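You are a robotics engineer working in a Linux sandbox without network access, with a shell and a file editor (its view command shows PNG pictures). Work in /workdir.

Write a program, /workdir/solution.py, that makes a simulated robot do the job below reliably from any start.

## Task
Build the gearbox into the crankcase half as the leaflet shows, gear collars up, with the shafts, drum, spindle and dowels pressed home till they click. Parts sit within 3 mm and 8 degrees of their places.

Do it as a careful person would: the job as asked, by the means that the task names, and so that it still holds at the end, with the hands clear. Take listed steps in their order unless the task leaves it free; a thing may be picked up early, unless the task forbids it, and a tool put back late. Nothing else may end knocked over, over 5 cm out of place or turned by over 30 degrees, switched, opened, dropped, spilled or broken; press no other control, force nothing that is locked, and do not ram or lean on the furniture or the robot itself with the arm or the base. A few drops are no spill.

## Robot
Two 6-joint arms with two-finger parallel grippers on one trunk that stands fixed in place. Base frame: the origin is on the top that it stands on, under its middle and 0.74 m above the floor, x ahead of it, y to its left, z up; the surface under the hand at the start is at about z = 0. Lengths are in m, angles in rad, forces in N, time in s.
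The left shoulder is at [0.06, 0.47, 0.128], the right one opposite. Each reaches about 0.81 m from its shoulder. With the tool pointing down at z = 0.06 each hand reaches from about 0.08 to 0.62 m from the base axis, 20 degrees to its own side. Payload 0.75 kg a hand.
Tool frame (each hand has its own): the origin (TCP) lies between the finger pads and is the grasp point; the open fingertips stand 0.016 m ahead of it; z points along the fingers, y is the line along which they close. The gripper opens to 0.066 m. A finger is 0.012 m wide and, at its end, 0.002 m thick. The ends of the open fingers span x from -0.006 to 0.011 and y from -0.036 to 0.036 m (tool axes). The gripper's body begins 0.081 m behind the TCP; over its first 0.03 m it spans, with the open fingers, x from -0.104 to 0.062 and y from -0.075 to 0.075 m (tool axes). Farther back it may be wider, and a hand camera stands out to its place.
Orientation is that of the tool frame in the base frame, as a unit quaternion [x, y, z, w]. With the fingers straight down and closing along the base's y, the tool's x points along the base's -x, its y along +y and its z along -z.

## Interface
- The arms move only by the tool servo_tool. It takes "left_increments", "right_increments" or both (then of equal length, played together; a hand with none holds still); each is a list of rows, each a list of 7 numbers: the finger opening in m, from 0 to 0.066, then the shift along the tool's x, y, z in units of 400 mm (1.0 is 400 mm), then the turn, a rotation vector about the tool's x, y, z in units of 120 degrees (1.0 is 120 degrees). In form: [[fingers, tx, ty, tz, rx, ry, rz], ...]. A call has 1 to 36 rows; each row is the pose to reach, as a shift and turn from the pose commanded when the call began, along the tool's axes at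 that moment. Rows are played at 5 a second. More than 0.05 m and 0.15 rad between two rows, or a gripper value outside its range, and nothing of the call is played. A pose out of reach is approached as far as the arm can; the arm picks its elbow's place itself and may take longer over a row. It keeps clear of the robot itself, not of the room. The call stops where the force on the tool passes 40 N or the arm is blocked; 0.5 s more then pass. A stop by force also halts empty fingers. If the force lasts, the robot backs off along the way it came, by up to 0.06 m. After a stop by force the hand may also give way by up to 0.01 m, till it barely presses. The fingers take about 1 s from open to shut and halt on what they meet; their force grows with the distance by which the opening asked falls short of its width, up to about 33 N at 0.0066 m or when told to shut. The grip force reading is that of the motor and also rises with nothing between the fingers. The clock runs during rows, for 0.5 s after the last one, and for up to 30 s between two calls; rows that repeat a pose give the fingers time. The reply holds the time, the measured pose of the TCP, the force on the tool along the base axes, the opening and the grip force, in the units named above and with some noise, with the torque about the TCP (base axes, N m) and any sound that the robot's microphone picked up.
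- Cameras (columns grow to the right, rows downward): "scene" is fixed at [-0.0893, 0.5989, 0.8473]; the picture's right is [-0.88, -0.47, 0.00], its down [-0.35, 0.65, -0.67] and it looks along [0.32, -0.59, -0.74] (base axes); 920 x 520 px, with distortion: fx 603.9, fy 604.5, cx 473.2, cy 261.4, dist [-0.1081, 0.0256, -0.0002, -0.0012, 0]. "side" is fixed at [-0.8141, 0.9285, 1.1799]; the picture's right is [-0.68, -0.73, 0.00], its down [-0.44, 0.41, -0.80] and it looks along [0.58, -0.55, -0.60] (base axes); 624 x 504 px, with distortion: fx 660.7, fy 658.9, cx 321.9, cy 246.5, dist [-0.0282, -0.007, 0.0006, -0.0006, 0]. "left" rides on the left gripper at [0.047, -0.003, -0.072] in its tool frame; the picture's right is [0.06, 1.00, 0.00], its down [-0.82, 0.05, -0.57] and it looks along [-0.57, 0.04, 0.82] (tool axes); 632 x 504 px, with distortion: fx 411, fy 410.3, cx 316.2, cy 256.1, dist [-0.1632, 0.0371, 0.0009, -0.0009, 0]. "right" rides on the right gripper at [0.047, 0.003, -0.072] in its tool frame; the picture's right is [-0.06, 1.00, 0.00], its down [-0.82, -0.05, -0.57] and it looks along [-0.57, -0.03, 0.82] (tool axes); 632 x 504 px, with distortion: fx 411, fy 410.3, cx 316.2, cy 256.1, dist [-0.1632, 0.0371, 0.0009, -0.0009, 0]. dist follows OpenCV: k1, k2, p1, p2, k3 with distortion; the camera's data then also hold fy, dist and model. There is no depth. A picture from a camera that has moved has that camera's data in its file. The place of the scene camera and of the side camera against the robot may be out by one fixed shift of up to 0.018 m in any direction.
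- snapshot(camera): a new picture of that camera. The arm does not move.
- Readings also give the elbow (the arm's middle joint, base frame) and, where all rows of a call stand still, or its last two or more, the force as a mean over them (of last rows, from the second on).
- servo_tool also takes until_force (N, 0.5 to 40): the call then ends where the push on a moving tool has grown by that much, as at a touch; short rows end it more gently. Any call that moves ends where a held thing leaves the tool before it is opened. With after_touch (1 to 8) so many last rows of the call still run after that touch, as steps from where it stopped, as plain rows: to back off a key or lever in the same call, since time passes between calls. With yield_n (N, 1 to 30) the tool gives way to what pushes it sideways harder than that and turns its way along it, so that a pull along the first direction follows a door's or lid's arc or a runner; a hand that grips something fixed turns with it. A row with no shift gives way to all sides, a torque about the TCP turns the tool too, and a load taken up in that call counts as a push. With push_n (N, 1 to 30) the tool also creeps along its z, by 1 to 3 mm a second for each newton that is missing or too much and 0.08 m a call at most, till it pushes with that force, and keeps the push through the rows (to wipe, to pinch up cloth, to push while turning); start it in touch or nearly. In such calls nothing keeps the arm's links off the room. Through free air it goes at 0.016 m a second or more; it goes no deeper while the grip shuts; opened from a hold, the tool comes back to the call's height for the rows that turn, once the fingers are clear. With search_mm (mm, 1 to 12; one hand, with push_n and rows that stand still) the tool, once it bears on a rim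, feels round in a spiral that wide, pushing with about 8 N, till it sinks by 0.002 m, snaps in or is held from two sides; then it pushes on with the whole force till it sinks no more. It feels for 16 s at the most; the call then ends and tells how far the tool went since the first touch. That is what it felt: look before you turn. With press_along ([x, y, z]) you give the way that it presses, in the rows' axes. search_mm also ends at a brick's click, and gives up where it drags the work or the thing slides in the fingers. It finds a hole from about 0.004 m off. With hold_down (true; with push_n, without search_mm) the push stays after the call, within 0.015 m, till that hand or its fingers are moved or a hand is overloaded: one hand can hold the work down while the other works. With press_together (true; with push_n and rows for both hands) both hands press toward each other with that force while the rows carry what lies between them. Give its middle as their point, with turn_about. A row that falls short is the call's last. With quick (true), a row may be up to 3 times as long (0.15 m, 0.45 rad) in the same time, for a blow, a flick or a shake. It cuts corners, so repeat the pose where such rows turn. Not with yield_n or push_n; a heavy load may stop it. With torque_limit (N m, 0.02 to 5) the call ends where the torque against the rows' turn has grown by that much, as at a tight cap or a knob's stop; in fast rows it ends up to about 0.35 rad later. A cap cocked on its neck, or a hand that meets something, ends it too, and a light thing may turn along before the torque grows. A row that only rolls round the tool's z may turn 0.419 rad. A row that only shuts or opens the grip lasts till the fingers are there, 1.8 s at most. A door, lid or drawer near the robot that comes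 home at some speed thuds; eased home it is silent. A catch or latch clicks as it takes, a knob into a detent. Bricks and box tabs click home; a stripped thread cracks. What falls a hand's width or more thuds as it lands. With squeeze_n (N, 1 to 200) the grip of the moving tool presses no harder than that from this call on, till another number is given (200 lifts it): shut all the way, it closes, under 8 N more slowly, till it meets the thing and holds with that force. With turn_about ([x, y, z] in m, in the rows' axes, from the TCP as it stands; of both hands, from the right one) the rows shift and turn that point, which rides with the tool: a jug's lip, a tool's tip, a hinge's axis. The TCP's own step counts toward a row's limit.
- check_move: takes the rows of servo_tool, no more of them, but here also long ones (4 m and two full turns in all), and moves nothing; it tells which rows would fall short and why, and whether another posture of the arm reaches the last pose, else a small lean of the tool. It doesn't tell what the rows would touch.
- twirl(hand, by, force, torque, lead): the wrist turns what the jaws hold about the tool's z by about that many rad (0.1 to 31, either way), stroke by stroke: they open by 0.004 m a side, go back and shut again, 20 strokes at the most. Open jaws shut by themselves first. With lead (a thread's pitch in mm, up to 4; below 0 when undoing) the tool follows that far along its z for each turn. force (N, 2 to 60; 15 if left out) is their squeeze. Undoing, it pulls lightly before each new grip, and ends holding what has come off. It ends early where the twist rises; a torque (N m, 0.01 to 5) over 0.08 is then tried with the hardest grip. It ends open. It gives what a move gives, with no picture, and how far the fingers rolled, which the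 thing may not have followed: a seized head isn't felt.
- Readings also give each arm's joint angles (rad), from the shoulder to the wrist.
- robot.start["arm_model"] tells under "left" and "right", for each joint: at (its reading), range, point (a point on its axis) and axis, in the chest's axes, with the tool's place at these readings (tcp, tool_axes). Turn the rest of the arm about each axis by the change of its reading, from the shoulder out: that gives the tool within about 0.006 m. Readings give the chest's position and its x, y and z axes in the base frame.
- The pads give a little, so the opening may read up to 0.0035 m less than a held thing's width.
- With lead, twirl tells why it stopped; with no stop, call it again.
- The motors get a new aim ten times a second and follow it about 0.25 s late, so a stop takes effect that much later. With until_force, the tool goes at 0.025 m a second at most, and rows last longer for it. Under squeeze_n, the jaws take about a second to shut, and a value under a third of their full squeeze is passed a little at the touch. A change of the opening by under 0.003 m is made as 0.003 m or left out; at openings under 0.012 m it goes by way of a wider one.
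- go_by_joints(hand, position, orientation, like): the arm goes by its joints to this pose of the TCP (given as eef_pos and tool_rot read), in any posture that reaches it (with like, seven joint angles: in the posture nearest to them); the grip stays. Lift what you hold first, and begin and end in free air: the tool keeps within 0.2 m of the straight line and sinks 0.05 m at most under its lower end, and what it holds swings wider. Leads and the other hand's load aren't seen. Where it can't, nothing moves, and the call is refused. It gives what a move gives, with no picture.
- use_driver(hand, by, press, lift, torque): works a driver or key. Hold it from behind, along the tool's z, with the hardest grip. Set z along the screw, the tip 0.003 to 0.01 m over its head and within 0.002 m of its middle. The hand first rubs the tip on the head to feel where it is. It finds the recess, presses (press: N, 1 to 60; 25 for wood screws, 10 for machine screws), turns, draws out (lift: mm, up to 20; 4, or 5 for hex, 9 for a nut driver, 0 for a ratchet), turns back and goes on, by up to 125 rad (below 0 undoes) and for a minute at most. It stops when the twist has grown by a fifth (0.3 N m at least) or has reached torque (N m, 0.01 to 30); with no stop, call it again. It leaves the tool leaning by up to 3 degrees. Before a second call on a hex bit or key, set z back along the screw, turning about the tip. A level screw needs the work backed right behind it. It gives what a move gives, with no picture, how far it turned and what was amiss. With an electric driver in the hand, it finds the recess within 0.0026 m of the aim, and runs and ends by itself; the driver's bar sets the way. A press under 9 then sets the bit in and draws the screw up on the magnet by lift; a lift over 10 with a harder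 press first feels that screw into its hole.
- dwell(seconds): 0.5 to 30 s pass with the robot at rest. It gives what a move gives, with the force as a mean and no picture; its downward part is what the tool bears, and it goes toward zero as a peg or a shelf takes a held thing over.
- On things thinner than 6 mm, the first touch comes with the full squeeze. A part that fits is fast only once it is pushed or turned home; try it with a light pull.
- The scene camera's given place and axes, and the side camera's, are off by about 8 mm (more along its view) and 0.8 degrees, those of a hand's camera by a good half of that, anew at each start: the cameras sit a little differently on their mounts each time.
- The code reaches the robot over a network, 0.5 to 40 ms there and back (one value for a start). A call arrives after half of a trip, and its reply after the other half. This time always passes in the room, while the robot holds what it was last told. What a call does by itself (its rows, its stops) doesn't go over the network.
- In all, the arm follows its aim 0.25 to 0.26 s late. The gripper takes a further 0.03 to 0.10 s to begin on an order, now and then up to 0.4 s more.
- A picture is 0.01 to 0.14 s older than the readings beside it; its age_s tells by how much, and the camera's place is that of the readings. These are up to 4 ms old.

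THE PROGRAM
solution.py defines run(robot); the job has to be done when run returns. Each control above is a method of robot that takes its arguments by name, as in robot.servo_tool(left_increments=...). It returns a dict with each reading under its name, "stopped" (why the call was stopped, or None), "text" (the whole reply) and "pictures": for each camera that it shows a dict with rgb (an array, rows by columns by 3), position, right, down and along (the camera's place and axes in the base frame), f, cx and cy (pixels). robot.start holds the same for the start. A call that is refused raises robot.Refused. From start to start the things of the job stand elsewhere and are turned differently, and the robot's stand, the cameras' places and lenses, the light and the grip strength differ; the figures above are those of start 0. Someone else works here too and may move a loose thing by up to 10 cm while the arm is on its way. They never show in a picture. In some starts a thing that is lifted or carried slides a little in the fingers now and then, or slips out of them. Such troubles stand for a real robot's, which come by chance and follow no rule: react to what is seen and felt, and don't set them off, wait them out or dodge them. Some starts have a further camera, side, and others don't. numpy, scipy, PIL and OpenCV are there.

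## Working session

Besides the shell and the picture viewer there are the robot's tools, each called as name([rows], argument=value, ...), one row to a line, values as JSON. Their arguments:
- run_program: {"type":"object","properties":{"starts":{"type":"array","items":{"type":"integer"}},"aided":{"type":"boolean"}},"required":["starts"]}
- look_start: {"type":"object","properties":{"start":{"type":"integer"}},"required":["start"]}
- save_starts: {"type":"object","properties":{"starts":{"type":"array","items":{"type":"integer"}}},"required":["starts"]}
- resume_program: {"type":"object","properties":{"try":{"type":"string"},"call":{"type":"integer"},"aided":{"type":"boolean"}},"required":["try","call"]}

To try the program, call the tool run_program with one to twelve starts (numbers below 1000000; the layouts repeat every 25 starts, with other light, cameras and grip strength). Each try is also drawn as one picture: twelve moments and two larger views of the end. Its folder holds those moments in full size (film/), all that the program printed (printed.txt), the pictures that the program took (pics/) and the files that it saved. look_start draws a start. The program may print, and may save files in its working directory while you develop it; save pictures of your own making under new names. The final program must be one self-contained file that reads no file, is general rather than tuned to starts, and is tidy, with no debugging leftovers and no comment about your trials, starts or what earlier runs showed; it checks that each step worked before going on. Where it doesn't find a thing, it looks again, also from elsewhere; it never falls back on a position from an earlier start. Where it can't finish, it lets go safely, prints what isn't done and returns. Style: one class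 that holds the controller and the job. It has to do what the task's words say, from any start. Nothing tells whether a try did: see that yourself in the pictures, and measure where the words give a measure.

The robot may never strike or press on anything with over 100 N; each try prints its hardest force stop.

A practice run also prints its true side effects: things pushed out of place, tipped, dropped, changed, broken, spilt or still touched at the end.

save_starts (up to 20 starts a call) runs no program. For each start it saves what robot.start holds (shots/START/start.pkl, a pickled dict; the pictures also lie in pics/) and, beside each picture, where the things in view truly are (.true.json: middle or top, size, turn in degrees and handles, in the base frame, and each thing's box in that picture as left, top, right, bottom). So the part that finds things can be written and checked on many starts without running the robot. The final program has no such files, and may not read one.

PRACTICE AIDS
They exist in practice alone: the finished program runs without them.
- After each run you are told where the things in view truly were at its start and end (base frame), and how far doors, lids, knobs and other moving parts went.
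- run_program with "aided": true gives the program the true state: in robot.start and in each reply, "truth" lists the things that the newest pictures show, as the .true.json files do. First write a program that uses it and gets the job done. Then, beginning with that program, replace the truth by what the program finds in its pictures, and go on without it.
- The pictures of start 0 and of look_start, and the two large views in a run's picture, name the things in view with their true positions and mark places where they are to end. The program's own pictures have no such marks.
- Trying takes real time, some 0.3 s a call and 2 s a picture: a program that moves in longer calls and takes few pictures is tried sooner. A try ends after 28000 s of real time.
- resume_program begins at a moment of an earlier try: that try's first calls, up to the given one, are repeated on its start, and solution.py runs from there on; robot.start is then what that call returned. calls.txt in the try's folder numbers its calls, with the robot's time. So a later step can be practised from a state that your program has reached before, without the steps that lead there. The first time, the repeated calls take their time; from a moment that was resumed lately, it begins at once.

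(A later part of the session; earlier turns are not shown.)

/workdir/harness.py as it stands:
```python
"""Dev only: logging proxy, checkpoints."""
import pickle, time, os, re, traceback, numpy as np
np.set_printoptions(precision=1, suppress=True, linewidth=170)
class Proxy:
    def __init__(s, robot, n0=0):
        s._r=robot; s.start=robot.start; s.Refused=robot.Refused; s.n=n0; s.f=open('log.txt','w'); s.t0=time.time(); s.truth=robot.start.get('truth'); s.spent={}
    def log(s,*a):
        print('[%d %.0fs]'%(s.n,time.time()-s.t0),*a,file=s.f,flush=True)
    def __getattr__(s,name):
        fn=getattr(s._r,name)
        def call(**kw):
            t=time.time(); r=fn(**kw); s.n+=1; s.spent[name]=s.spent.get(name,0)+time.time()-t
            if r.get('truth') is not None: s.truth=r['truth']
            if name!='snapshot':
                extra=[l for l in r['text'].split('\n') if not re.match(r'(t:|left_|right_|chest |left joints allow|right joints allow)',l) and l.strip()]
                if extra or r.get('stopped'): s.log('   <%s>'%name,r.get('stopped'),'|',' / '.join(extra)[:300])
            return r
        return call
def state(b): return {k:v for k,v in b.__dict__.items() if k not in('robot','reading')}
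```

```bash
cd /workdir && sed -n 1150,1480p gearbox.py
```

```text
        for pick in picks:
            key = pick.hand, *np.round(pick.grip[:3].ravel(), 2)
            if key not in goal.known:
                goal.known[key] = self.best_release(part, pick, goal)[0]
            pick.cost, pick.goal = goal.known[key], goal
            if pick.cost < best.cost:
                pick.cost += self.pick_cost(part, pick)
                best = min(best, pick, key=lambda option: option.cost)
        return best

    def free_places(self, near):
        """Places on the bench with room round them that both hands reach, the nearest first."""
        things = [*self.fixtures, *self.racks.values(), *(part for part in self.parts if part.pose is not None and part.pose is not near)]
        room = cv2.distanceTransform(np.uint8(WORK_AREA & (relief(things + self.clutter) == 0)), cv2.DIST_L2, 3)[::20, ::20] * CELL
        places = GRID[::20, ::20]
        cost = np.linalg.norm(places - near[:3, 3], axis=-1) / 4 + np.linalg.norm(places - [220, 0, 0], axis=-1) / 2 - 2 * np.minimum(room, 90)
        return places[room > 45][np.argsort(cost[room > 45])]

    def plan_relay(self, part, picks, goal):
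        """The cheapest way to lay a part down elsewhere so that it can be taken to its goal from there."""
        best, rest = Record(cost=np.inf), np.eye(4) if part.model.kind == "strainer" else levelled(part.model, part.pose)
        picks = [(self.pick_cost(part, pick), pick) for pick in picks if (rest @ pick.grip)[2, 2] < -0.6]
        picks = sorted((option for option in picks if option[0] < np.inf), key=lambda option: option[0])[:10]
        for place in self.free_places(part.pose)[:30:2] if picks else ():
            for angle in np.arange(0, 360, 20) * DEG:
                stop = Record(pose=shift(*place) @ turn(Z * angle) @ rest, drops=(0.5,), spins=1, entry=None, above=50, known={})
                cost, pick = min(((cost + self.best_release(part, pick, stop)[0], pick) for cost, pick in picks), key=lambda option: option[0])
                if cost < best.cost - 3:
                    cost += self.plan(part, self.holds(part, stop.pose), goal).cost
                if cost < best.cost - 3:
                    best = Record(**{**vars(pick), "cost": cost, "goal": stop})
            if best.cost < picks[0][0] + 11:
                break
        return best

    def plan_turn_over(self, part, goal):
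        """The cheapest way to draw a dowel that is in head first, and lay it so that it can go in the other way round."""
        shape, best = part.model, Record(cost=np.inf)
        hole, swap = Record(**{**vars(goal), "drops": (1, 3, 5), "known": {}}), end_for_end(shape, np.eye(4))
        for place in self.free_places(part.pose)[:30:2]:
            for angle in np.arange(0, 360, 30) * DEG:
                rest = shift(*place) @ turn(Z * angle) @ resting_poses(shape)[0]
                out = self.plan(part, self.holds(part, rest @ swap), hole)
                cost = out.cost + (self.plan(part, self.holds(part, rest), goal).cost if out.cost < best.cost else 0)
                if cost < best.cost:
                    raised = self.best_release(part, out, hole)[1]
                    pose, stance = shift(z=hole.pose[2, 3] - raised[2, 3]) @ raised @ swap, raised @ out.grip
                    best = Record(**{**vars(out), "cost": cost, "pose": pose, "stance": stance, "grip": inverse(pose) @ stance,
                                     "goal": Record(pose=rest, entry=None)})
            if best.cost < 26:
                break
        return best

    def plan_stage(self, part):
        stage = part.stage
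        goal = Record(pose=self.case @ stage.seat, drops=stage.drops, spins={"fork": 1, "strainer": 2}.get(part.model.kind, 36),
                      entry=stage.entry, above=max(stage.entry + 8, 112), known={})
        if part.pose[2, 2] < -0.7:
            return self.plan_turn_over(part, goal)
        picks = self.holds(part, part.pose)
        if not any(self.pick_cost(part, pick) < 22 for pick in picks):
            picks = self.holds(part, part.pose, tight=True)
        direct = self.plan(part, picks, goal)
        if direct.cost > 15 and part.pose[2, 3] < 30 and (part.pose[2, 2] < 0.7 or part.model.kind in ("gear", "fork")):
            relay = self.plan_relay(part, picks, goal)
            if relay.cost + 8 < direct.cost:
                return relay
        return direct

    def lifted(self, hand, joints, height):
        """Joint angles near these with the tool at a height: straight above if the arm can, else swung up by one joint."""
        pose, hinge = self.true_tool(hand, joints), 2 if joints[2] > 1.3 else 1
        above = self.joints_for(hand, within_reach(hand, shift(z=height - pose[2, 3]) @ pose))
        if joint_margin(above) > 0 and abs(above - joints).max() < 0.8:
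            return above
        for _ in range(3):
            pose, points, axes = arm_chain(hand, joints + self.offsets[hand])
            lever = max(150.0, np.cross(pose[:3, 3] - points[hinge], axes[hinge])[2])
            joints = joints - np.eye(6)[hinge] * max(0.0, height - pose[2, 3]) / lever
        return joints

    def route(self, hand, goal, extra_height):
        """Joint angles up from where the hand is, across at the lowest safe height, and down to the goal."""
        start, points, routes = self.tool(hand), hand_skin(self.width(hand))[::2], []
        if self.held is not None and self.held.hand == hand:
            points = np.r_[points, carry(inverse(self.held.grip), self.held.model.skin)]
        lowest = max(start[2, 3], goal[2, 3]) + extra_height
        for height in np.arange(lowest, max(345, lowest + 1), 20):
            up, down = [self.joints(hand)], [self.joints_for(hand, goal)]
            for path, end in ((up, start), (down, goal)):
                for z in np.arange(height, end[2, 3] + 0.5, -20)[::-1]:
                    path.append(self.lifted(hand, path[-1], z))
            count = int(abs((down[-1] - up[-1]) * [40, 25, 20, 8, 12, 8]).max()) + 2
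            across = [self.lifted(hand, joints, height) for joints in np.linspace(up[-1], down[-1], count)]
            room = min(self.gaps(carry(self.true_tool(hand, joints), points)).min() for joints in across)
            routes.append((min(room, 14), -height, up[1:] + across[1:-1] + down[::-1]))
            if room >= 14:
                break
        return max(routes, key=lambda route: route[:2])[2]

    def travel(self, hand, goal):
        """Moves to a pose, and by a higher way if it is stopped; tells whether it got there."""
        return any(not self.follow(hand, self.route(hand, goal, extra), speed) for extra, speed in ((0, 30), (60, 12)))

    def park(self, hand):
        self.travel(hand, shift(280, -400 * SIDE[hand], 250) @ pointing_down(15 * DEG * SIDE[hand]))

    def glide(self, hand, pose, speed=8.0, **options):
        return self.follow(hand, self.straight(hand, pose), speed, **options)

    def make_way(self, hand):
        """Parks the other hand, unless it is parked."""
        if np.linalg.norm(self.tool(OTHER[hand])[:3, 3] - [280, 400 * SIDE[hand], 250]) > 25:
            self.park(OTHER[hand])

    # ------------------------------------------------------------ searching

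    def look_down(self, x, y, distance=310):
        """A picture of a place on the table, from as nearly overhead as a hand gets with ease."""
        options = []
        for hand in SIDE:
            now = self.joints(hand)
            for heading in np.arange(0, 360, 30) * DEG:
                for lean in np.array([-45, -32, -20, -8, 5, 18]) * DEG:
                    pose = self.viewpoint(hand, (x, y, 0), distance, pointing_down(heading, lean))
                    cost = ((lean + 20 * DEG) / 0.2) ** 2 + 0.4 * abs(self.joints_for(hand, pose) - now).sum()
                    options.append((cost + 0.01 * y * SIDE[hand], hand, pose))
        best = np.inf, None, None
        for cost, hand, pose in sorted(options, key=lambda option: option[0]):
            if cost < best[0]:
                best = min(best, (cost + self.stance_cost(hand, pose, (66,), 0), hand, pose), key=lambda option: option[0])
        if best[1] is None:
            return None
        _, hand, pose = best
        self.make_way(hand)
        self.opening[hand] = 66
        self.travel(hand, pose)
        return self.look(hand)

    def on_plate(self, points, margin=0.0):
        local = carry(inverse(self.case), points)[..., :2]
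        return ((local > PLATE[0] - margin) & (local < PLATE[2] + margin)).all(-1)

    def in_case(self, shape, pose):
        return distances(CASE[1:], carry(inverse(self.case) @ pose, shape.middle) * [1, 1, 0] + Z * 10) < 2

    def find_surroundings(self, shares):
        """Adds the case, the leaflet behind it and the walls at the bench's end to the fixtures."""
        bench = carry(inverse(self.case), GRID[shares[BENCH] > 0.6])
        back, right = np.percentile(bench[:, 0], 99.9), np.percentile(bench[:, 1], 0.1)
        self.fixtures += [Record(pose=self.case, solids=CASE),
                          Record(pose=self.case, solids=[block((back + 50, -900), (back + 50, 900), 100, 0, 900),
                                                         block((-900, right - 50), (900, right - 50), 100, 0, 900)])]
        ahead = carry(inverse(self.case), GRID)[..., 0] > PLATE[2, 0]
        sheet = carry(inverse(self.case), max(patches(ahead & (shares[BENCH] < 0.2) & shares[BENCH:].any(0), 60), key=len))
        front = np.median([sheet[abs(sheet[:, 1] - y) < CELL, 0].min() for y in np.percentile(sheet[:, 1], np.arange(5, 96, 5))])
        sides = np.sort(sheet[abs(sheet[:, 0] - front - 25) < 15, 1])[[0, -1]]
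        self.fixtures.append(Record(pose=self.case @ shift(front - 3, sides.mean()) @ turn(Y * 25 * DEG),
                                    solids=[block((0, 0), (250, 0), np.ptp(sides) + 8, 0, 320)]))

    def slot_fits(self, views, rack, pose):
        """For each slot of a rack at this pose: its part's name, how surely the part is in it, and the part's pose."""
        for name, slot in rack.slots:
            shape, place = MODELS[name], pose @ slot
            best = best_views(views, carry(place, shape.middle), 35)
            place, found = fit_part(best, shape, place, freedoms(place, pose, (1.5, 1.5, 0), (0, 0, 0)))
            fit = max(match_silhouette(view, shape, place, 1)[0] for view in best) if shape.colour == STEEL else 0.4
            yield name, (0.5 + found + fit) * (found > 0.28 and fit > 0.05), place

    def find_racks(self, views):
        """Finds the wooden racks that these views show whole; what was noted on a rack that has moved is given up."""
        shares = chart(views, RACK_TOP - 1)
        wood = cv2.morphologyEx(np.uint8((shares[BROWN] > 0.3) & (shares[BENCH] < 0.35)), cv2.MORPH_CLOSE, np.ones((7, 7)))
        cut_off = widened(~shares[BENCH:].any(0), 6)
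        for patch, (index, rack) in product(patches(wood, 22), enumerate(RACKS)):
            centre, angle, length, width = bounding_box(patch)
            if abs(length - rack.length) < 14 and abs(width - rack.width) < 12 and cut_off[cells_of(patch)].sum() < 12:
                board = [block((-rack.length / 2, 0), (rack.length / 2, 0), rack.width, 0, RACK_TOP)]
                shape = model("rack", BROWN, board, [rectangle(rack.length, rack.width, 0, RACK_TOP)])
                pose, before = shift(*centre) @ turn(Z * angle), self.racks.get(index)
                pose, _ = fit_part(best_views(views, centre, length / 2, 3), shape, pose, freedoms(pose, pose, (2, 2, 0), (0, 0, 1.5)))
                pose = max(pose, pose @ turn(Z * np.pi), key=lambda way: way[:3, 0] @ before.pose[:3, 0] if before
                           else sum(score for _, score, _ in self.slot_fits(views, rack, way)))
                if before and np.linalg.norm(twist_of(inverse(pose) @ before.pose) * [1, 1, 1, 80, 80, 80]) > 10:
                    self.finds = [find for find in self.finds if not relief([before])[cells_of(find.centre)]]
                self.racks[index] = Record(pose=pose, solids=board + rack.ribs)
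        self.ground = relief([Record(pose=self.case, solids=CASE[:1]), *self.racks.values()])

    def resting_freedom(self, shape, pose, reach):
        """How a resting part may differ from its pose; on uneven ground it may also be tilted."""
        points = carry(pose, shape.skin)
        under = np.array([self.ground[cells_of(points + 3 * way)] for way in (X, Y, -X, -Y)])
        propped = np.ptp(under) > 3 and (pose[2, 2] < 0.995 or shape.kind in ("gear", "fork"))
        return freedoms(pose, shift(*carry(pose, shape.middle)), (reach, reach, 3 * propped), (5 * propped, 5 * propped, 5))

    def identify(self, views, spot, names):
        """What may lie near a spot: for the likeliest of the parts named, a score and a pose."""
        views = best_views(views, spot, 36, 3)
        floor, guesses, readings = shift(*spot[:2], np.median(self.ground[cells_near(spot, 8)])), [], {}
        colours = tints_at(views[0], floor[:3, 3] + GRID[:16, :16] - GRID[8, 8])
        for name in names:
            shape = MODELS[name]
            if np.mean(colours == shape.colour) > 0.08:
                guesses.append((*max((match_silhouette(views[0], shape, floor @ pose, 45 if shape.kind == "shaft" else 20) for pose in resting_poses(shape)),
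                                     key=lambda match: match[0]), name))
        for fit, guess, name in sorted(guesses, key=lambda guess: -guess[0])[:3]:
            shape = MODELS[name]
            for pose in look_alikes(shape, guess) if fit > 0.25 else ():
                for reach in (10, 4):
                    centre = shift(*carry(pose, shape.middle) * [1, 1, 0])
                    fit, pose = match_silhouette(views[0], shape, settled(shape, centre @ levelled(shape, pose), self.ground), reach)
                open_views = [view for view in views if match_silhouette(view, shape, pose, 8)[0] > 0.75 * fit] or views
                pose, found = fit_part(open_views, shape, pose, self.resting_freedom(shape, pose, max(1.5, shape.height / 20)))
                score = found + np.mean([match_silhouette(view, shape, pose, 1)[0] for view in open_views])
                if shape.kind == "gear":
                    score += 0.7 * teeth_fit(open_views, shape, pose) - 0.55 if shape.colour == STEEL else 0.3
                if score > readings.get(name, (0,))[0] and (found > 0.25 or fit > 0.5) and not self.in_case(shape, pose):
                    readings[name] = score, drum_by_grooves(open_views, pose) if shape.kind == "drum" else pose
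        return readings

    def note(self, readings):
        """Keeps what may lie at a place, unless it is doubtful or something surer is noted there."""
        for name, centre in self.mistakes:
            if name in readings and np.linalg.norm(carry(readings[name][1], MODELS[name].middle) - centre) < 12:
                readings[name] = readings[name][0] - 0.45, readings[name][1]
        readings = {name: reading for name, reading in readings.items() if reading[0] > self.least_score}
        if not readings:
            return None
        name, (score, pose) = max(readings.items(), key=lambda item: item[1][0])
        find = Record(readings=readings, score=score, centre=carry(pose, MODELS[name].middle),
                      reach=min(np.ptp(MODELS[name].skin, axis=0)[:2].max(), 30))
        rivals = [other for other in self.finds if np.linalg.norm(other.centre - find.centre) < (other.reach + find.reach) / 2.3]
        if all(other.score < score for other in rivals):
            self.finds = [other for other in self.finds if not any(other is rival for rival in rivals)] + [find]
        return find

    def remember(self, part, pose):
        """Notes where a part is known to be."""
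        self.finds = [find for find in self.finds if find is not part.find]
        self.filled = self.filled & ~cells_near(carry(pose, part.model.middle), 20)
        part.find, part.built = self.note({part.name: (9.0, pose)}), False
        self.share_out()

    def share_out(self):
        """Gives each part that isn't built in the find that suits it best, or none.

        A part that has been in the fingers can't be a thing that has lain on the bench all along.
        """
        parts = [part for part in self.parts if not part.built and part is not self.held]
        untouched = self.filled & ~widened(relief([*self.fixtures, *self.racks.values()]) > 0, 22)
        scores = np.array([[(find.readings.get(part.name, (0,))[0] + 0.001 * (find is part.find))
                            * (part.hand is None or not untouched[cells_of(find.centre)]) for find in self.finds]
                           + [0.01] * len(parts) for part in parts])
        for part, column in zip(parts, linear_sum_assignment(scores, maximize=True)[1] if parts else ()):
            part.find = self.finds[column] if column < len(self.finds) else None
            part.pose = part.find.readings[part.name][1] if part.find else None
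        known = widened(relief([part for part in self.parts if part.pose is not None]) > 0, 22)
        strange = cv2.blur(np.float32(untouched & ~known), (8, 8))[::8, ::8] > 0.4
        self.clutter = [Record(pose=np.eye(4), solids=[disc(11, 0, 40, x, y) for x, y, _ in GRID[::8, ::8][strange]])] * bool(strange.any())

    def take_stock(self, views):
        """Notes the parts that these views show in the racks or lying loose; gives the spots where something lies."""
        for index, rack in self.racks.items():
            for name, score, pose in self.slot_fits(views, RACKS[index], rack.pose):
                self.note({name: (score, pose)})
        shares, on_rack = chart(views, 3.5 + self.ground), widened(self.ground > PLATE_TOP + 4, 5)
        seen = shares[BENCH:].any(0)
        clear, bare = ~widened(~seen, 14), shares[BENCH] + shares[RED] * self.on_plate(GRID, 3) + shares[BROWN] * on_rack
        self.filled, self.unchecked = self.filled & (bare < 0.5), self.unchecked & ~clear
        self.finds = [find for find in self.finds if find.centre[2] > 20 or bare[cells_near(find.centre, 12)].mean() < 0.9]
        self.share_out()
        fixed = widened(relief([*self.fixtures[:1], Record(pose=self.case, solids=CASE[1:]), *self.fixtures[2:]]) > 0, 5)
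        density = cv2.GaussianBlur(np.float32((1 - bare) * (seen & ~fixed)), (0, 0), 3)
        peaks = (density == cv2.dilate(density, np.ones((11, 11)))) & (density > 0.27) & clear & WORK_AREA
        loose = [part for part in self.parts if not part.built and (part.pose is None or part.pose[2, 2] < 0.7 or part.pose[2, 3] < 3)]
        spots = []
        for spot in GRID[peaks][np.argsort(-density[peaks])]:
            names = {part.name for part in loose if part.fallen or not on_rack[cells_of(spot)]}
            if names and all(np.linalg.norm(spot - other) > 16 for other in spots):
                spots.append(spot)
                self.note(self.identify(views, spot, sorted(names)))
        self.share_out()
        return spots

    def survey(self, views):
        """Maps the bench from the views given and from a round of views from above."""
        self.fixtures.append(Record(pose=np.eye(4), solids=[block((100, 0), (700, 0), 900, 0, 115)]))
        self.fixtures.append(Record(pose=self.case @ shift(170, 0) @ turn(Y * 25 * DEG), solids=[block((0, 0), (250, 0), 500, 0, 320)]))
        views = views + [view for view in (self.look_down(*place) for place in SURVEY) if view]
        del self.fixtures[1:]
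        self.map_bench(views)

    def map_bench(self, views):
        shares = chart(views, 3.5 + PLATE_TOP * self.on_plate(GRID))
        self.find_surroundings(shares)
        self.find_racks(views)
        self.filled, self.unchecked = shares[BENCH:].any(0) & (shares[BENCH] < 0.35) & WORK_AREA, WORK_AREA
        for spot in self.take_stock(views):
            if all(np.linalg.norm((find.centre - spot)[:2]) > 30 for find in self.finds):
                self.unchecked = self.unchecked | cells_near(spot, 25)

    def search(self, missing, near):
        """Looks over the unchecked places, those near a point first, and then anew over the whole bench."""
        views = []
        for distance, self.least_score in ((250, 0.85), (290, 0.78), (220, 0.7)):
            while missing():
                self.unchecked = self.unchecked & (relief(self.fixtures[:1] + self.fixtures[2:]) == 0)
                interest = cv2.GaussianBlur(np.float32(self.unchecked), (0, 0), 14)
                interest *= self.unchecked / (1 + (np.linalg.norm(GRID - near, axis=-1) / 200) ** 2)
                if interest.max() < 0.004:
                    break
                place = GRID[np.unravel_index(interest.argmax(), interest.shape)]
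                self.unchecked = self.unchecked & ~cells_near(place, 35)
                view = self.look_down(*place[:2], distance)
                if view:
                    views = views[-3:] + [view]
                    self.find_racks(views)
                    self.take_stock([view])
            if not missing():
                return True
            self.unchecked, self.mistakes = WORK_AREA, self.mistakes[-1:]
        return False

    # ------------------------------------------------------------ handling

    def forget(self, part, mistaken=False):
        """Gives up a part's place, so that it is looked for around there."""
        self.finds = [other.find for other in self.parts if other is not part and any(find is other.find for find in self.finds)]
        self.mistakes += [(part.name, carry(part.pose, part.model.middle))] * mistaken
        self.last_seen = carry(part.pose, part.model.middle) * [1, 1, 0]
        part.built = part.ends_known = False
```

```bash
cd /workdir && sed -n 1480,1800p gearbox.py
```

```text
        part.built = part.ends_known = False
        self.unchecked = self.unchecked | (cells_near(self.last_seen, 130) & WORK_AREA)
        self.share_out()

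    def refit_resting(self, view, part, reach):
        """Measures anew where a part rests; gives how far off that was, or inf if it isn't there."""
        shape, before = part.model, part.pose
        freedom = np.r_[self.resting_freedom(shape, before, reach), freedoms(before, np.eye(4), (0, 0, 1.0), (0, 0, 0))]
        pose, found = fit_part([view], shape, before, freedom)
        if found < 0.25:
            return np.inf
        part.pose = pose
        part.find.readings = {part.name: (2.0, pose)}
        return np.linalg.norm(carry(pose, shape.middle) - carry(before, shape.middle))

    def refit_held(self, view, part):
        """Measures anew how a part sits in the fingers, and looks farther along the pads if it has slid."""
        before, pads = view.tool @ inverse(part.first_grip), view.tool @ shift(z=10)
        pose, found = fit_part([view], part.model, before, freedoms(before, pads, (1.2, 0.4, 1.2), (0.5, 3, 0.5)))
        best = found
        slides = np.arange(-40, 17, 8) if part.model.height > 50 else (0,)
        for slide in slides if found < 0.87 * part.clarity else ():
            start = view.tool @ inverse(part.grip) @ shift(z=slide)
            other, share = fit_part([view], part.model, start, freedoms(start, pads, (4.5, 0.1, 4.5), (0.1, 12, 0.1)))
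            merit = share - 0.04 - 0.02 * np.sqrt(np.linalg.norm(carry(other @ inverse(before), pads[:3, 3]) - pads[:3, 3]))
            if merit > max(best, 0.2):
                best, pose, found, part.first_grip = merit, other, share, inverse(other) @ view.tool
        part.clarity = found
        if found > 0.22:
            part.grip = inverse(pose) @ view.tool
        return found > 0.22

    def drift(self, view, place):
        """How far a place in the case lies, by this picture, from where the calibration has it."""
        assembly = Record(body=[(*solid[:6], 24, solid[7]) for solid in CASE if solid[5] > 0 and 24 < solid[7] != 54], profiles=list(CASE_RINGS), bore=0)
        for part in self.parts:
            if part.built:
                x, y, z = carry(inverse(self.case), part.pose[:3, 3])
                assembly.body += [disc(radius, bottom + z, top + z, x, y) for *_, radius, bottom, top in part.solids if radius]
                assembly.profiles += [(line + (x, y), top + z, top + z) for line, bottom, top in part.model.profiles if bottom == top]
        hidden = finger_mask(view).astype(np.uint8)
        for points in self.held.model.corners if self.held else ():
            hull = project(view, carry(view.tool @ inverse(self.held.grip), points * [1.15, 1.15, 1]))
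            cv2.fillConvexPoly(hidden, cv2.convexHull(hull.astype(np.int32)), 1)
        view = Record(**{**vars(view), "edges": np.where(hidden, 0, edge_field(view)), "hidden": hidden > 0})
        chance = 2.2 / np.sqrt(len(visible_edges(view, assembly, self.case, 1.0)[0]) + 1)
        for reach, enough in ((1.5, 0.27), (4.0, 0.2)):
            pose, found = fit_part([view], assembly, self.case, freedoms(self.case, shift(*place), (reach, reach, 0.7 * reach), (0.25,) * 3))
            if found > enough + chance:
                return carry(pose @ inverse(self.case), place) - place
        return np.zeros(3)

    def pick(self, part, plan):
        """Takes a part and lifts it clear; tells whether it is in the fingers."""
        hand, pads, guided = plan.hand, Z * 10, self.in_case(part.model, part.pose)
        stance, lined_up = inverse(part.pose) @ plan.stance, inverse(part.pose) @ plan.pose
        self.make_way(hand)
        self.opening[hand] = plan.opening if guided else max(plan.opening, 50)
        self.mishaps.append((hand, plan.stance))
        if not self.travel(hand, shift(z=42) @ plan.stance):
            return False
        view = self.look(hand)
        if guided:
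            part.pose = shift(*self.drift(view, part.pose[:3, 3])) @ part.pose
        moved = self.refit_resting(view, part, 1.0 if guided else 3.5)
        if moved < np.inf or guided:
            self.opening[hand] = min(self.opening[hand], plan.opening + 14)
            self.glide(hand, shift(z=17) @ part.pose @ stance)
            moved = self.refit_resting(self.look(hand), part, 1.0 if guided else 1.5)
        self.set_fingers(hand, plan.opening)
        if (moved < 4 or guided) and not self.close_in(hand, pads, carry(part.pose @ stance, pads) - Z * plan.sink, 0.7, 1.2):
            self.set_fingers(hand, 0)
        if not -4 < self.width(hand) - plan.width < 2:
            self.set_fingers(hand, plan.opening)
            self.glide(hand, shift(z=40) @ self.tool(hand))
            if moved == np.inf or not guided:
                self.forget(part, mistaken=True)
            return False
        self.mishaps.pop()
        self.filled = self.filled & ~widened(relief([part]) > 0, 22)
        part.pose = part.pose @ lined_up
        x, _, z = carry(inverse(part.pose @ plan.grip) @ self.tool(hand), pads) - pads
        part.grip = part.first_grip = plan.grip @ shift(x, 0, z)
        part.hand, part.width, part.clarity = hand, self.width(hand), 0.7
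        self.held, self.finds = part, [find for find in self.finds if find is not part.find]
        self.glide(hand, shift(z=25) @ self.tool(hand), 6)
        self.refit_held(self.look(hand), part)
        return True

    def let_go(self, part, pose):
        """Opens the fingers on a part that is to end at this pose, and draws them off it."""
        hand = part.hand
        self.set_fingers(hand, min(66, part.width + 8))
        part.pose, self.held = pose, None
        self.glide(hand, shift(z=22) @ self.tool(hand))

    def rise(self, hand, height):
        """Raises the fingertips to a height, if they are below it."""
        lowest = carry(self.tool(hand), hand_skin(self.width(hand)))[:, 2].min()
        if lowest < height - 2:
            self.glide(hand, within_reach(hand, shift(z=height - lowest) @ self.tool(hand)), 16)

    def lay_down(self, part, pose):
        """Sets the held part down where it rests at this pose."""
        hand, middle = part.hand, part.model.middle
        self.travel(hand, shift(z=25) @ pose @ part.grip)
        self.refit_held(self.look(hand), part)
        self.glide(hand, shift(z=14) @ pose @ part.grip, 5)
        point, place = carry(inverse(part.grip), middle), carry(pose, middle)
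        self.touch_down(hand, point, place + Z * max(0.0, RACK_TOP - pose[2, 3]) * (part.model.kind == "shaft"))
        self.lower(hand, point, place[2] - 0.5, 3)
        self.lean_on(hand, point, 0)
        self.let_go(part, pose)
        self.rise(hand, pose[2, 3] + part.model.height + 30)
        self.remember(part, pose)

    def feel_in(self, part, foot, mouth):
        """Leans on the held part, harder and harder, until it sinks into an opening; tells whether it did."""
        least, forces = ENTRY[part.model.kind]
        place = carry(self.tool(part.hand), foot)
        for force in forces + forces[-1:] * 3:
            before, place = place, self.lean_on(part.hand, foot, force)
            if np.hypot(*(place - mouth)[:2]) > 7 or self.reading["stopped"]:
                break
            if place[2] < mouth[2] - least:
                return True
            if force == forces[-1] and place[2] > before[2] - 0.4:
                break
        return False

    def ease_down(self, part, foot, bottom):
        """Lowers a part that has entered, swinging a fork till its prongs clear the collar; gives how much too high it stays."""
        hand = part.hand
        for swing in (0, 2, -4, 6, -8, 10, -12) if part.model.kind == "fork" else (0,):
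            if swing:
                pivot = shift(*carry(self.tool(hand), foot))
                self.glide(hand, shift(z=1.5) @ pivot @ turn(Z * swing * DEG) @ inverse(pivot) @ self.tool(hand), 3, touching=True)
            excess = self.lower(hand, foot, bottom, ENTRY[part.model.kind][1][1]) - bottom
            self.lean_on(hand, foot, 0)
            if excess < 2.2:
                break
        return max(0.0, excess)

    def hover(self, part, pose):
        """Holds a part at a pose, as the camera confirms it; gives the last picture."""
        for _ in range(3):
            self.glide(part.hand, pose @ part.grip, 5)
            view = self.look(part.hand)
            seen = self.refit_held(view, part)
            miss = twist_of(inverse(pose) @ view.tool @ inverse(part.grip))
            if seen and np.linalg.norm(miss[:3]) < 5 and np.linalg.norm(miss[3:]) < 2.5 * DEG:
                break
            pose = shift(z=3) @ pose
        return view

    def insert(self, part, goal):
        """Brings the held part over its place and feels it in; gives the pose that it is to end in, or None."""
        hand, release, limit = part.hand, None, 0.0
        for _ in range(12):
            if release is None or self.release_cost(part, part, goal, release) > limit:
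                cost, release = self.best_release(part, part, goal)
                if cost > 90:
                    break
                mouth, misses, limit = shift(z=goal.entry - release[2, 3]) @ release, [], cost + 10
                if not self.travel(hand, shift(z=35) @ mouth @ part.grip):
                    break
                self.refit_held(self.look(hand), part)
            view = self.hover(part, shift(z=15) @ mouth)
            foot, place = inverse(part.grip)[:3, 3], mouth[:3, 3] + self.drift(view, mouth[:3, 3])
            aim = place + likeliest_offset(misses, unit(place - view.camera[:3, 3]))
            misses.append(self.touch_down(hand, foot, aim) - place)
            if self.feel_in(part, foot, place):
                part.drop = self.ease_down(part, foot, place[2] + release[2, 3] - goal.entry) + release[2, 3] - goal.pose[2, 3]
                if part.drop < 5 or part.model.kind not in ("shaft", "drum"):
                    return shift(z=goal.pose[2, 3] - release[2, 3]) @ release
            self.glide(hand, shift(z=place[2] + 22 - self.lean_on(hand, foot, 0)[2]) @ self.tool(hand), 6)
        return None

    def bear_down(self, hand, point):
        """Presses down with a point of the tool, harder and harder, until there is a click; tells whether there was."""
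        start, clicked = carry(self.tool(hand), point), False
        for force in (8, 13, 17, 21, 25, 28):
            travel = self.lean_on(hand, point, force) - start
            clicked = "heard: snap" in self.reading["text"]
            if (clicked or self.reading["stopped"] or self.reading[hand + "_wrist_force"][2] > 31
                    or np.hypot(travel[0], travel[1]) > 5 or travel[2] < -10):
                break
        self.lean_on(hand, point, 0)
        return clicked

    def press_home(self, part):
        """Presses on a part's top with the shut fingertips; tells whether it clicked, and whether it was there at all."""
        top, tip = carry(part.pose, Z * (part.model.height + 2)), np.array([2.5, 0, 16])
        stances = [(hand, shift(*top) @ pointing_down(heading * DEG, lean * DEG) @ shift(*-tip))
                   for lean in (0, 8, -8, 15, -15, 25) for heading in range(0, 360, 15) for hand in SIDE]
        hand, stance = min(stances, key=lambda option: self.stance_cost(*option, (0,), 30, part) + 2 * (option[0] != part.hand))
        self.make_way(hand)
        self.opening[hand], touched, tolerance = 0, False, 0.0
        for _ in range(4):
            self.travel(hand, shift(z=20) @ stance)
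            aim = top + self.drift(self.look(hand), top)
            self.touch_down(hand, tip, aim)
            touched = touched or self.lean_on(hand, tip, 7)[2] > aim[2] - 5
            clicked = self.bear_down(hand, tip)
            bore = carry(self.tool(hand), tip) - aim
            self.rise(hand, top[2] + 30)
            if clicked or np.hypot(bore[0], bore[1]) < tolerance and abs(bore[2]) < 4:
                break
            tolerance += 1.5
        self.rise(hand, 145)
        return clicked, touched

    def find_on_post(self, view, part):
        """Where a picture shows a part, at its place or hung up above it; None if it doesn't."""
        seat, fits = shift(*self.drift(view, part.pose[:3, 3])) @ part.pose, []
        for height in np.arange(0, part.drop + 5, 3):
            pose = shift(z=height) @ seat
            fits.append(fit_part([view], part.model, pose, freedoms(pose, pose, (0.3, 0.3, 0.8), (0.5 + height / 3,) * 2 + (3,))))
            if fits[0][1] > 0.4:
                break
        pose, found = max(fits[0], *((pose, found - 0.08) for pose, found in fits), key=lambda fit: fit[1])
        return part.pose @ inverse(seat) @ pose if found > 0.22 else None

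    # ------------------------------------------------------------ the job

    def put_back(self, part):
        """Sets the held part down where it came from or, if that was in the case, on a free place."""
        places = [part.pose]
        if self.in_case(part.model, part.pose):
            rest = levelled(part.model, part.pose)
            places = [shift(*place) @ turn(Z * angle * DEG) @ rest for place in self.free_places(part.pose)[:10]
                      for angle in range(0, 360, 30)]
        self.lay_down(part, min(places, key=lambda pose: self.stance_cost(part.hand, pose @ part.grip, (part.width + 8,), 40, part)))

    def secure(self, part, view, felt_in):
        """Makes sure that a part which has left the fingers at its place is home, or else notes where it is."""
        seat, pressed, seen = part.pose, part.model.kind in PRESSED, view and self.find_on_post(view, part)
        self.rise(part.hand, 145)
        if seen is None and not (felt_in and pressed):
            view = self.look_down(*seat[:2, 3], 260)
            seen = view and self.find_on_post(view, part)
        if seen is None and felt_in and (pressed or part.drop < 2.5):
            seen = seat
        if seen is not None and pressed:
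            part.built, touched = self.press_home(part)
            seen = (end_for_end(part.model, seat) if part.model.kind == "dowel" else seat) if touched else None
        elif seen is not None:
            part.built = seen[2, 3] < seat[2, 3] + 2.5
        if not part.built and seen is None:
            self.forget(part)
        elif not part.built:
            part.ends_known = True
            self.remember(part, seen)

    def deliver(self, part, goal):
        """Brings the held part to its goal in the case."""
        hand, seat = part.hand, self.insert(part, goal)
        if seat is None:
            self.put_back(part)
            return
        part.built = part.model.kind in ("shaft", "drum") and self.bear_down(hand, inverse(part.grip)[:3, 3])
        self.let_go(part, seat)
        if not part.built:
            self.secure(part, self.look(hand), felt_in=True)
        self.rise(hand, 145)

    def recover(self):
        """Sees where a part that has slipped from the fingers is, or where to look for it."""
        part, self.held = self.held, None
        hand, tool, seat = part.hand, self.tool(part.hand), self.case @ part.stage.seat
        part.pose, part.fallen = tool @ inverse(part.grip), True
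        self.rise(hand, 145)
        if np.linalg.norm((part.pose - seat)[:2, 3]) < 20:
            part.pose, part.drop = seat, (part.stage.entry - seat[2, 3]) * (part.model.kind not in PRESSED)
            self.secure(part, None, felt_in=False)
        else:
            self.forget(part)

    def build_in(self, part):
        """Does one stage of the leaflet; tells whether it is done."""
        for _ in range(14):
            if part.built or not self.search(lambda: part.pose is None, self.last_seen):
                break
            plan = self.plan_stage(part)
            try:
                if plan.cost == np.inf:
                    self.forget(part, mistaken=True)
                elif not self.pick(part, plan):
                    continue
                elif plan.goal.entry is None:
                    self.lay_down(part, plan.goal.pose)
                else:
                    self.deliver(part, plan.goal)
            except InterruptedError:
                self.recover()
        return part.built

    def run(self):
        try:
            self.survey(self.calibrate())
            self.search(lambda: any(part.pose is None for part in self.parts), self.case[:3, 3] * [1, 1, 0])
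            for part in self.parts:
                if not self.build_in(part):
                    break
        except (self.robot.Refused, ValueError) as trouble:
            print("Stopped:", trouble)
            with suppress(InterruptedError):
                if self.held:
                    self.put_back(self.held)
            self.held = None
        for hand in SIDE:
            self.park(hand)
        missing = [part.name for part in self.parts if not part.built]
        print("Not built in: " + ", ".join(missing) if missing else "The gearbox is built.")


def run(robot):
    GearboxBuilder(robot).run()
```

```bash
cd /workdir && cat exp.py && cat lg.sh sh.sh && cat ed.py && cat tmp/off.py
```

```text
from gearbox import *
from harness import *
import gearbox
def hl(T):
    h=np.arctan2(-T[0,1],T[1,1]); return round(h/DEG),round(np.arctan2(T[0,2]*np.cos(h)+T[1,2]*np.sin(h),-T[2,2])/DEG)
FIT=[]; _fit=gearbox.fit_part
def _f(*a,**k):
    r=_fit(*a,**k); FIT.append((a[2],*r)); del FIT[:-3]; return r
gearbox.fit_part=_f
DROPS={}
class Exp(GearboxBuilder):
    def log(s,*a): s.robot.log(*a)
    def keep(s,view,tag,part,before,after,extra=''):
        v=Record(**{k:x for k,x in vars(view).items() if k not in('channels','edges','hidden','tints')}); v.tag=tag; v.n=s.robot.n; v.name=part.name; v.expect=before; v.fitted=after
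        v.rgb=cv2.imencode('.jpg',v.rgb,[1,97])[1]
        c=carry(after,part.model.middle); d=twist_of(inverse(view.tool)@after@inverse(before)@view.tool); msg=''
        ts=[t for t in s.robot.truth or [] if t['name']==part.name]
        if ts:
            t=min(ts,key=lambda t:np.linalg.norm(1000*np.array(t['centre'])-c)); msg='truth-fit %s tilt %s yaw %.0f'%(1000*np.array(t['centre'])-c,t['tilt'],t['yaw'])
        s.log('  ',tag,'moved',after[:3,3]-before[:3,3],'rot',d[3:]/DEG,'tilt %.1f'%(np.arccos(after[2,2].clip(-1,1))/DEG),'found %.2f'%FIT[-1][2],msg,extra)
        os.makedirs('v',exist_ok=True); pickle.dump(v,open('v/%03d.pkl'%v.n,'wb'))
    def refit_resting(s,v,p,*a):
        b=p.pose; r=super().refit_resting(v,p,*a); s.keep(v,'rest',p,b,p.pose,'MISSING'*int(r==np.inf)); return r
    def refit_held(s,v,p):
        g=p.grip; r=super().refit_held(v,p); s.keep(v,'held',p,v.tool@inverse(g),v.tool@inverse(p.grip),'w %.1f'%v.width); return r
    def find_on_post(s,v,p):
        r=super().find_on_post(v,p); s.keep(v,'seat',p,*FIT[-1][:2],'drop %.1f -> '%p.drop+('NOT SEEN' if r is None else 'up %.1f'%(r[2,3]-p.pose[2,3]))); return r
    def touch_down(s,h,pt,place):
        s.aim=place; r=super().touch_down(h,pt,place); s.log('   TAP from',r-place,'to',carry(s.tool(h),pt)-place,'q2 %.2f'%s.joints(h)[2]); return r
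    def lean_on(s,h,pt,f):
        r=super().lean_on(h,pt,f)
        if f: s.log('     lean',f,r-getattr(s,'aim',0),'F',np.round(s.reading.get(h+'_mean force',s.reading[h+'_wrist_force'])))
        return r
    def lower(s,h,pt,bottom,f):
        n=s.robot.n; r=super().lower(h,pt,bottom,f); s.log('   lower',s.robot.n-n,'to %.1f'%bottom,'got %.1f'%r); return r
    def recover(s):
        s.log('SLIPPED',s.held.name,'width',s.width(s.held.hand),'at',s.tool(s.held.hand)[:3,3]); super().recover()
    def forget(s,p,**k):
        s.log('FORGET',p.name); super().forget(p,**k)
    def build_in(s,part):
        k=[p is part for p in s.parts].index(True); checkpoint(s,k); s.k=k; r=super().build_in(part); s.log('STAGE',k,part.name,'done' if r else 'FAILED'); return r
    def pick(s,part,plan):
        r=super().pick(part,plan)
        if r and DROPS.get(s.k):
            h=DROPS[s.k].pop(); s.glide(part.hand,within_reach(part.hand,shift(z=h-25)@s.tool(part.hand)),16); s.log('FORCED DROP from',h)
            s.set_fingers(part.hand,min(66,part.width+14)); s.set_fingers(part.hand,0); raise InterruptedError()
        return r
    def drift(s,v,p):
        r=super().drift(v,p); s.log('   drift',r,'%.2f'%FIT[-1][2]); return r
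    def plan_stage(s,part):
        t=time.time(); p=super().plan_stage(part)
        s.log('plan',part.name,carry(part.pose,part.model.middle),'axis',part.pose[:3,2],'cost %.1f'%p.cost,*([p.hand,hl(p.stance),"risk %.0f"%p.risk,'to',p.goal.pose[:3,3]] if p.cost<np.inf else []),'%.0fs'%(time.time()-t)); return p
    def look_down(s,x,y,*a):
        v=super().look_down(x,y,*a)
        if a:
            s.log('look_down',x,y,*a,v and v.hand,'missing',[p.name for p in s.parts if p.pose is None])
            if v:
                os.makedirs('v',exist_ok=True); w=Record(**{k:x for k,x in vars(v).items() if k!='channels'},tag='search',n=s.robot.n); w.rgb=cv2.imencode('.jpg',v.rgb,[1,97])[1]; pickle.dump(w,open('v/%03d.pkl'%w.n,'wb'))
        return v
    def map_bench(s,views):
        pickle.dump(([Record(**{k:x for k,x in vars(v).items() if k!='channels'}) for v in views],s.case,s.offsets,s.mount),open('survey.pkl','wb')); super().map_bench(views)
    def close_in(s,h,pt,place,*a,**k):
        n=s.robot.n; r=super().close_in(h,pt,place,*a,**k); e=carry(s.tool(h),pt)-place
        if not a[1:] or a[1]!=2.0: s.log('   close_in',s.robot.n-n,'->',e)
        return r
    def set_fingers(s,h,o):
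        T=s.tool(h); super().set_fingers(h,o); s.log('   fingers %.0f -> %.1f'%(o,s.width(h)),'tool moved',s.tool(h)[:3,3]-T[:3,3])
def checkpoint(b,k):
    pickle.dump((k,b.robot.n,state(b)),open('ck%02d.pkl'%k,'wb')); b.log('== checkpoint',k)
def boot(robot,cls,ck=None):
    if ck:
        k,n,st=pickle.load(open('/workdir/runs/'+ck,'rb')); b=cls(Proxy(robot,n)); b.__dict__.update(st)
        for p in b.parts: p.model=MODELS[p.name]; p.solids=p.model.solids; p.stage=p.__dict__.get('stage')
        return b,k
    return cls(Proxy(robot)),None

def main(robot,ck=None,stages=None,cls=Exp):
    b,k=boot(robot,cls,ck)
    try:
        if k is None and stages is None: return b.run()
        if k is None:
            b.survey(b.calibrate()); b.log('case',b.case[:3,3])
            b.search(lambda: any(p.pose is None for p in b.parts),b.case[:3,3]*[1,1,0])
        for k in stages or range(k,len(STAGES)):
            if not b.build_in(b.parts[k]):
                print('FAILED',k,STAGES[k].name)
                if not DROPS: break
    except Exception:
        b.log(traceback.format_exc()); print(traceback.format_exc()[-600:])
#!/bin/bash
# lg.sh RUN START [from] [lines]
awk -v f=${3:-0} '{n=substr($1,2)+0} n>=f' /workdir/runs/$1_start$2/log.txt | grep -v "close_in\|checkpoint\|fingers [1-9]\|stops so far: [0-9]*, the hardest at [0-9]* N$" | cut -c1-${W:-135} | head -${4:-80}
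#!/bin/bash
# sh.sh RUN START [from] [lines]: short log
W=${W:-150} /workdir/lg.sh $1 $2 ${3:-0} 100000 | grep -v "lean \|drift\|TAP\|lower \|snap$" | sed 's/the commanded pose is now.*//; s/^\[\([0-9]*\) [0-9]*s\] */\1 /' | head -${4:-80}
"""Dev: small editing helpers."""
class Ed:
    def __init__(s,f='/workdir/gearbox.py'): s.f=f; s.s=open(f).read()
    def rep(s,a,b,n=1):
        assert s.s.count(a)>=1,'missing: '+a
        assert n==0 or s.s.count(a)==1,'ambiguous: '+a
        s.s=s.s.replace(a,b)
    def between(s,a,b,new):
        i=s.s.index(a); j=s.s.index(b,i) if b else len(s.s); s.s=s.s[:i]+new+s.s[j:]
    def save(s): compile(s.s,s.f,'exec'); open(s.f,'w').write(s.s)
import sys,pickle,glob,time; sys.path.insert(0,'/workdir')
from gearbox import *
import numpy as np; np.set_printoptions(precision=1,suppress=True,linewidth=170)
def hl(T):
    h=np.arctan2(-T[0,1],T[1,1]); return round(h/DEG),round(np.arctan2(T[0,2]*np.cos(h)+T[1,2]*np.sin(h),-T[2,2])/DEG)
def offline(ck):
    k,n,st=pickle.load(open('/workdir/runs/'+ck,'rb')); b=GearboxBuilder.__new__(GearboxBuilder); b.__dict__.update(st)
    for p in b.parts: p.model=MODELS[p.name]; p.solids=p.model.solids
    return b
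def surveyed(run):
    views,case,offsets,mount=pickle.load(open(f'/workdir/runs/{run}/survey.pkl','rb'))
    for v in views: v.channels=colour_channels(v.rgb)
    class R: start={'left_width':0.066,'right_width':0.066}
    b=GearboxBuilder(R); b.case,b.offsets,b.mount=case,offsets,mount; b.map_bench(views); return b,views
```

```bash
cd /workdir && grep -n "meet the robot" runs/*/log.txt | cut -c1-260 | head -30; grep -c "" runs/044_start117/log.txt; ls runs | tail -30
```

```text
runs/020_start3/log.txt:1:[35 1s]    <servo_tool> None | left hand out of reach, approached as far as the arm can: row 9 (row 9: the arm would meet the robot's body; short by 0.015 m and 0.035 rad)
runs/020_start3/log.txt:3:[37 2s]    <servo_tool> None | left hand out of reach, approached as far as the arm can: row 1 (row 1: the arm would meet the robot's body; short by 0.01 m and 0.052 rad)
runs/021_start3/log.txt:1:[34 0s] ['stopped', 'text', 'left hand would fall short', 'pictures'] left hand would fall short: row 11, 12, 13, 14, 15, 16, 17, 18, 19, 20, 21 (row 11: the arm would meet the robot's body; short by 0.01 m and 0.0 rad; no clear postu
runs/021_start3/log.txt:2:[34 0s] -90 0 15 0 0.2s 160 left hand would fall short: row 11, 12, 13, 14, 15, 16, 17, 18, 19, 20, 21 (row 11: the arm would meet the robot's body; short by 0.01 m and 0.0 rad; 
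runs/021_start3/log.txt:3:[34 0s] -90 0 15 45 0.2s 190 left hand would fall short: row 8, 9, 10, 11, 12, 13, 14, 15, 16, 17, 18, 19, 20, 21 (row 8: the arm would meet the robot's body; short by 0.005 m and
runs/021_start3/log.txt:4:[34 0s] -90 0 150 0 0.1s 160 left hand would fall short: row 11, 12, 13, 14, 15, 16, 17, 18, 19, 20, 21 (row 11: the arm would meet the robot's body; short by 0.01 m and 0.0 rad; 
runs/021_start3/log.txt:5:[34 1s] -90 0 150 45 0.2s 190 left hand would fall short: row 8, 9, 10, 11, 12, 13, 14, 15, 16, 17, 18, 19, 20, 21 (row 8: the arm would meet the robot's body; short by 0.005 m and
runs/021_start3/log.txt:6:[34 1s] 0 0 15 0 0.2s 160 left hand would fall short: row 11, 12, 13, 14, 15, 16, 17, 18, 19, 20, 21 (row 11: the arm would meet the robot's body; short by 0.01 m and 0.0 rad; 
runs/021_start3/log.txt:7:[34 1s] 0 0 15 45 0.2s 190 left hand would fall short: row 8, 9, 10, 11, 12, 13, 14, 15, 16, 17, 18, 19, 20, 21 (row 8: the arm would meet the robot's body; short by 0.003 m and
runs/021_start3/log.txt:8:[34 1s] 0 0 150 0 0.2s 160 left hand would fall short: row 11, 12, 13, 14, 15, 16, 17, 18, 19, 20, 21 (row 11: the arm would meet the robot's body; short by 0.01 m and 0.0 rad; 
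runs/021_start3/log.txt:9:[34 1s] 0 0 150 45 0.2s 190 left hand would fall short: row 8, 9, 10, 11, 12, 13, 14, 15, 16, 17, 18, 19, 20, 21 (row 8: the arm would meet the robot's body; short by 0.005 m and
runs/021_start3/log.txt:10:[34 2s] 180 0 15 0 0.2s 160 left hand would fall short: row 11, 12, 13, 14, 15, 16, 17, 18, 19, 20, 21 (row 11: the arm would meet the robot's body; short by 0.01 m and 0.0 rad; 
runs/021_start3/log.txt:11:[34 2s] 180 0 15 45 0.3s 190 left hand would fall short: row 8, 9, 10, 11, 12, 13, 14, 15, 16, 17, 18, 19, 20, 21 (row 8: the arm would meet the robot's body; short by 0.005 m and
runs/021_start3/log.txt:12:[34 2s] 180 0 150 0 0.2s 160 left hand would fall short: row 11, 12, 13, 14, 15, 16, 17, 18, 19, 20, 21 (row 11: the arm would meet the robot's body; short by 0.011 m and 0.0 rad;
runs/021_start3/log.txt:13:[34 2s] 180 0 150 45 0.2s 190 left hand would fall short: row 8, 9, 10, 11, 12, 13, 14, 15, 16, 17, 18, 19, 20, 21 (row 8: the arm would meet the robot's body; short by 0.005 m and
runs/021_start3/log.txt:14:[34 2s] 90 0 15 0 0.2s 160 left hand would fall short: row 11, 12, 13, 14, 15, 16, 17, 18, 19, 20, 21 (row 11: the arm would meet the robot's body; short by 0.01 m and 0.0 rad; 
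runs/021_start3/log.txt:15:[34 3s] 90 0 15 45 0.2s 190 left hand would fall short: row 8, 9, 10, 11, 12, 13, 14, 15, 16, 17, 18, 19, 20, 21 (row 8: the arm would meet the robot's body; short by 0.005 m and
runs/021_start3/log.txt:16:[34 3s] 90 0 150 0 0.2s 160 left hand would fall short: row 11, 12, 13, 14, 15, 16, 17, 18, 19, 20, 21 (row 11: the arm would meet the robot's body; short by 0.011 m and 0.0 rad;
runs/021_start3/log.txt:17:[34 3s] 90 0 150 45 0.2s 190 left hand would fall short: row 8, 9, 10, 11, 12, 13, 14, 15, 16, 17, 18, 19, 20, 21 (row 8: the arm would meet the robot's body; short by 0.005 m and
runs/021_start3/log.txt:18:[34 3s] -90 30 15 0 0.1s 140 left hand would fall short: row 13, 14, 15, 16, 17, 18, 19, 20, 21 (row 13: the arm would meet the robot's body; short by 0.007 m and 0.0 rad; no clea
runs/021_start3/log.txt:19:[34 3s] -90 30 15 45 0.2s 160 left hand would fall short: row 11, 12, 13, 14, 15, 16, 17, 18, 19, 20, 21 (row 11: the arm would meet the robot's body; short by 0.008 m and 0.0 rad;
runs/021_start3/log.txt:20:[34 3s] -90 30 150 0 0.1s 140 left hand would fall short: row 13, 14, 15, 16, 17, 18, 19, 20, 21 (row 13: the arm would meet the robot's body; short by 0.008 m and 0.0 rad; no clea
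runs/021_start3/log.txt:21:[34 4s] -90 30 150 45 0.2s 160 left hand would fall short: row 11, 12, 13, 14, 15, 16, 17, 18, 19, 20, 21 (row 11: the arm would meet the robot's body; short by 0.008 m and 0.0 rad;
runs/021_start3/log.txt:22:[34 4s] 180 30 15 0 0.1s 60 left hand would fall short: row 21 (row 21: the arm would meet the robot's body; short by 0.01 m and 0.0 rad; no clear posture reaches the last pose f
runs/021_start3/log.txt:23:[34 4s] 180 30 15 45 0.1s 70 left hand would fall short: row 20, 21 (row 20: the arm would meet the robot's body; short by 0.012 m and 0.0 rad; no clear posture reaches the last p
runs/021_start3/log.txt:24:[34 4s] 180 30 150 0 0.1s 60 left hand would fall short: row 21 (row 21: the arm would meet the robot's body; short by 0.011 m and 0.0 rad; no clear posture reaches the last pose 
runs/021_start3/log.txt:25:[34 4s] 180 30 150 45 0.1s 70 left hand would fall short: row 20, 21 (row 20: the arm would meet the robot's body; short by 0.012 m and 0.0 rad; no clear posture reaches the last p
runs/033_start4/log.txt:295:[716 1097s]    <servo_tool> None | left hand out of reach, approached as far as the arm can: row 25 (row 25: the arm would meet the robot's body; short by 0.008 m and 0.07 rad) / stops so far: 1
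runs/033_start4/log.txt:296:[717 1098s]    <servo_tool> None | left hand out of reach, approached as far as the arm can: row 1 (row 1: the arm would meet the robot's body; short by 0.014 m and 0.122 rad) / stops so far: 1
runs/033_start9/log.txt:1099:[2688 2731s]    <servo_tool> None | right hand out of reach, approached as far as the arm can: row 1 (row 1: the arm would meet the robot's body; short by 0.004 m and 0.0 rad)
626
040_start100
040_start101
040_start102
040_start103
040_start104
040_start105
041_start106
041_start107
041_start108
041_start109
042_start106
042_start107
042_start108
042_start109
042_start113
042_start115
043_start110
043_start111
043_start112
043_start114
043_start116
043_start134
044_start117
044_start118
044_start119
044_start120
044_start122
044_start139
044_start141
045_start3
```

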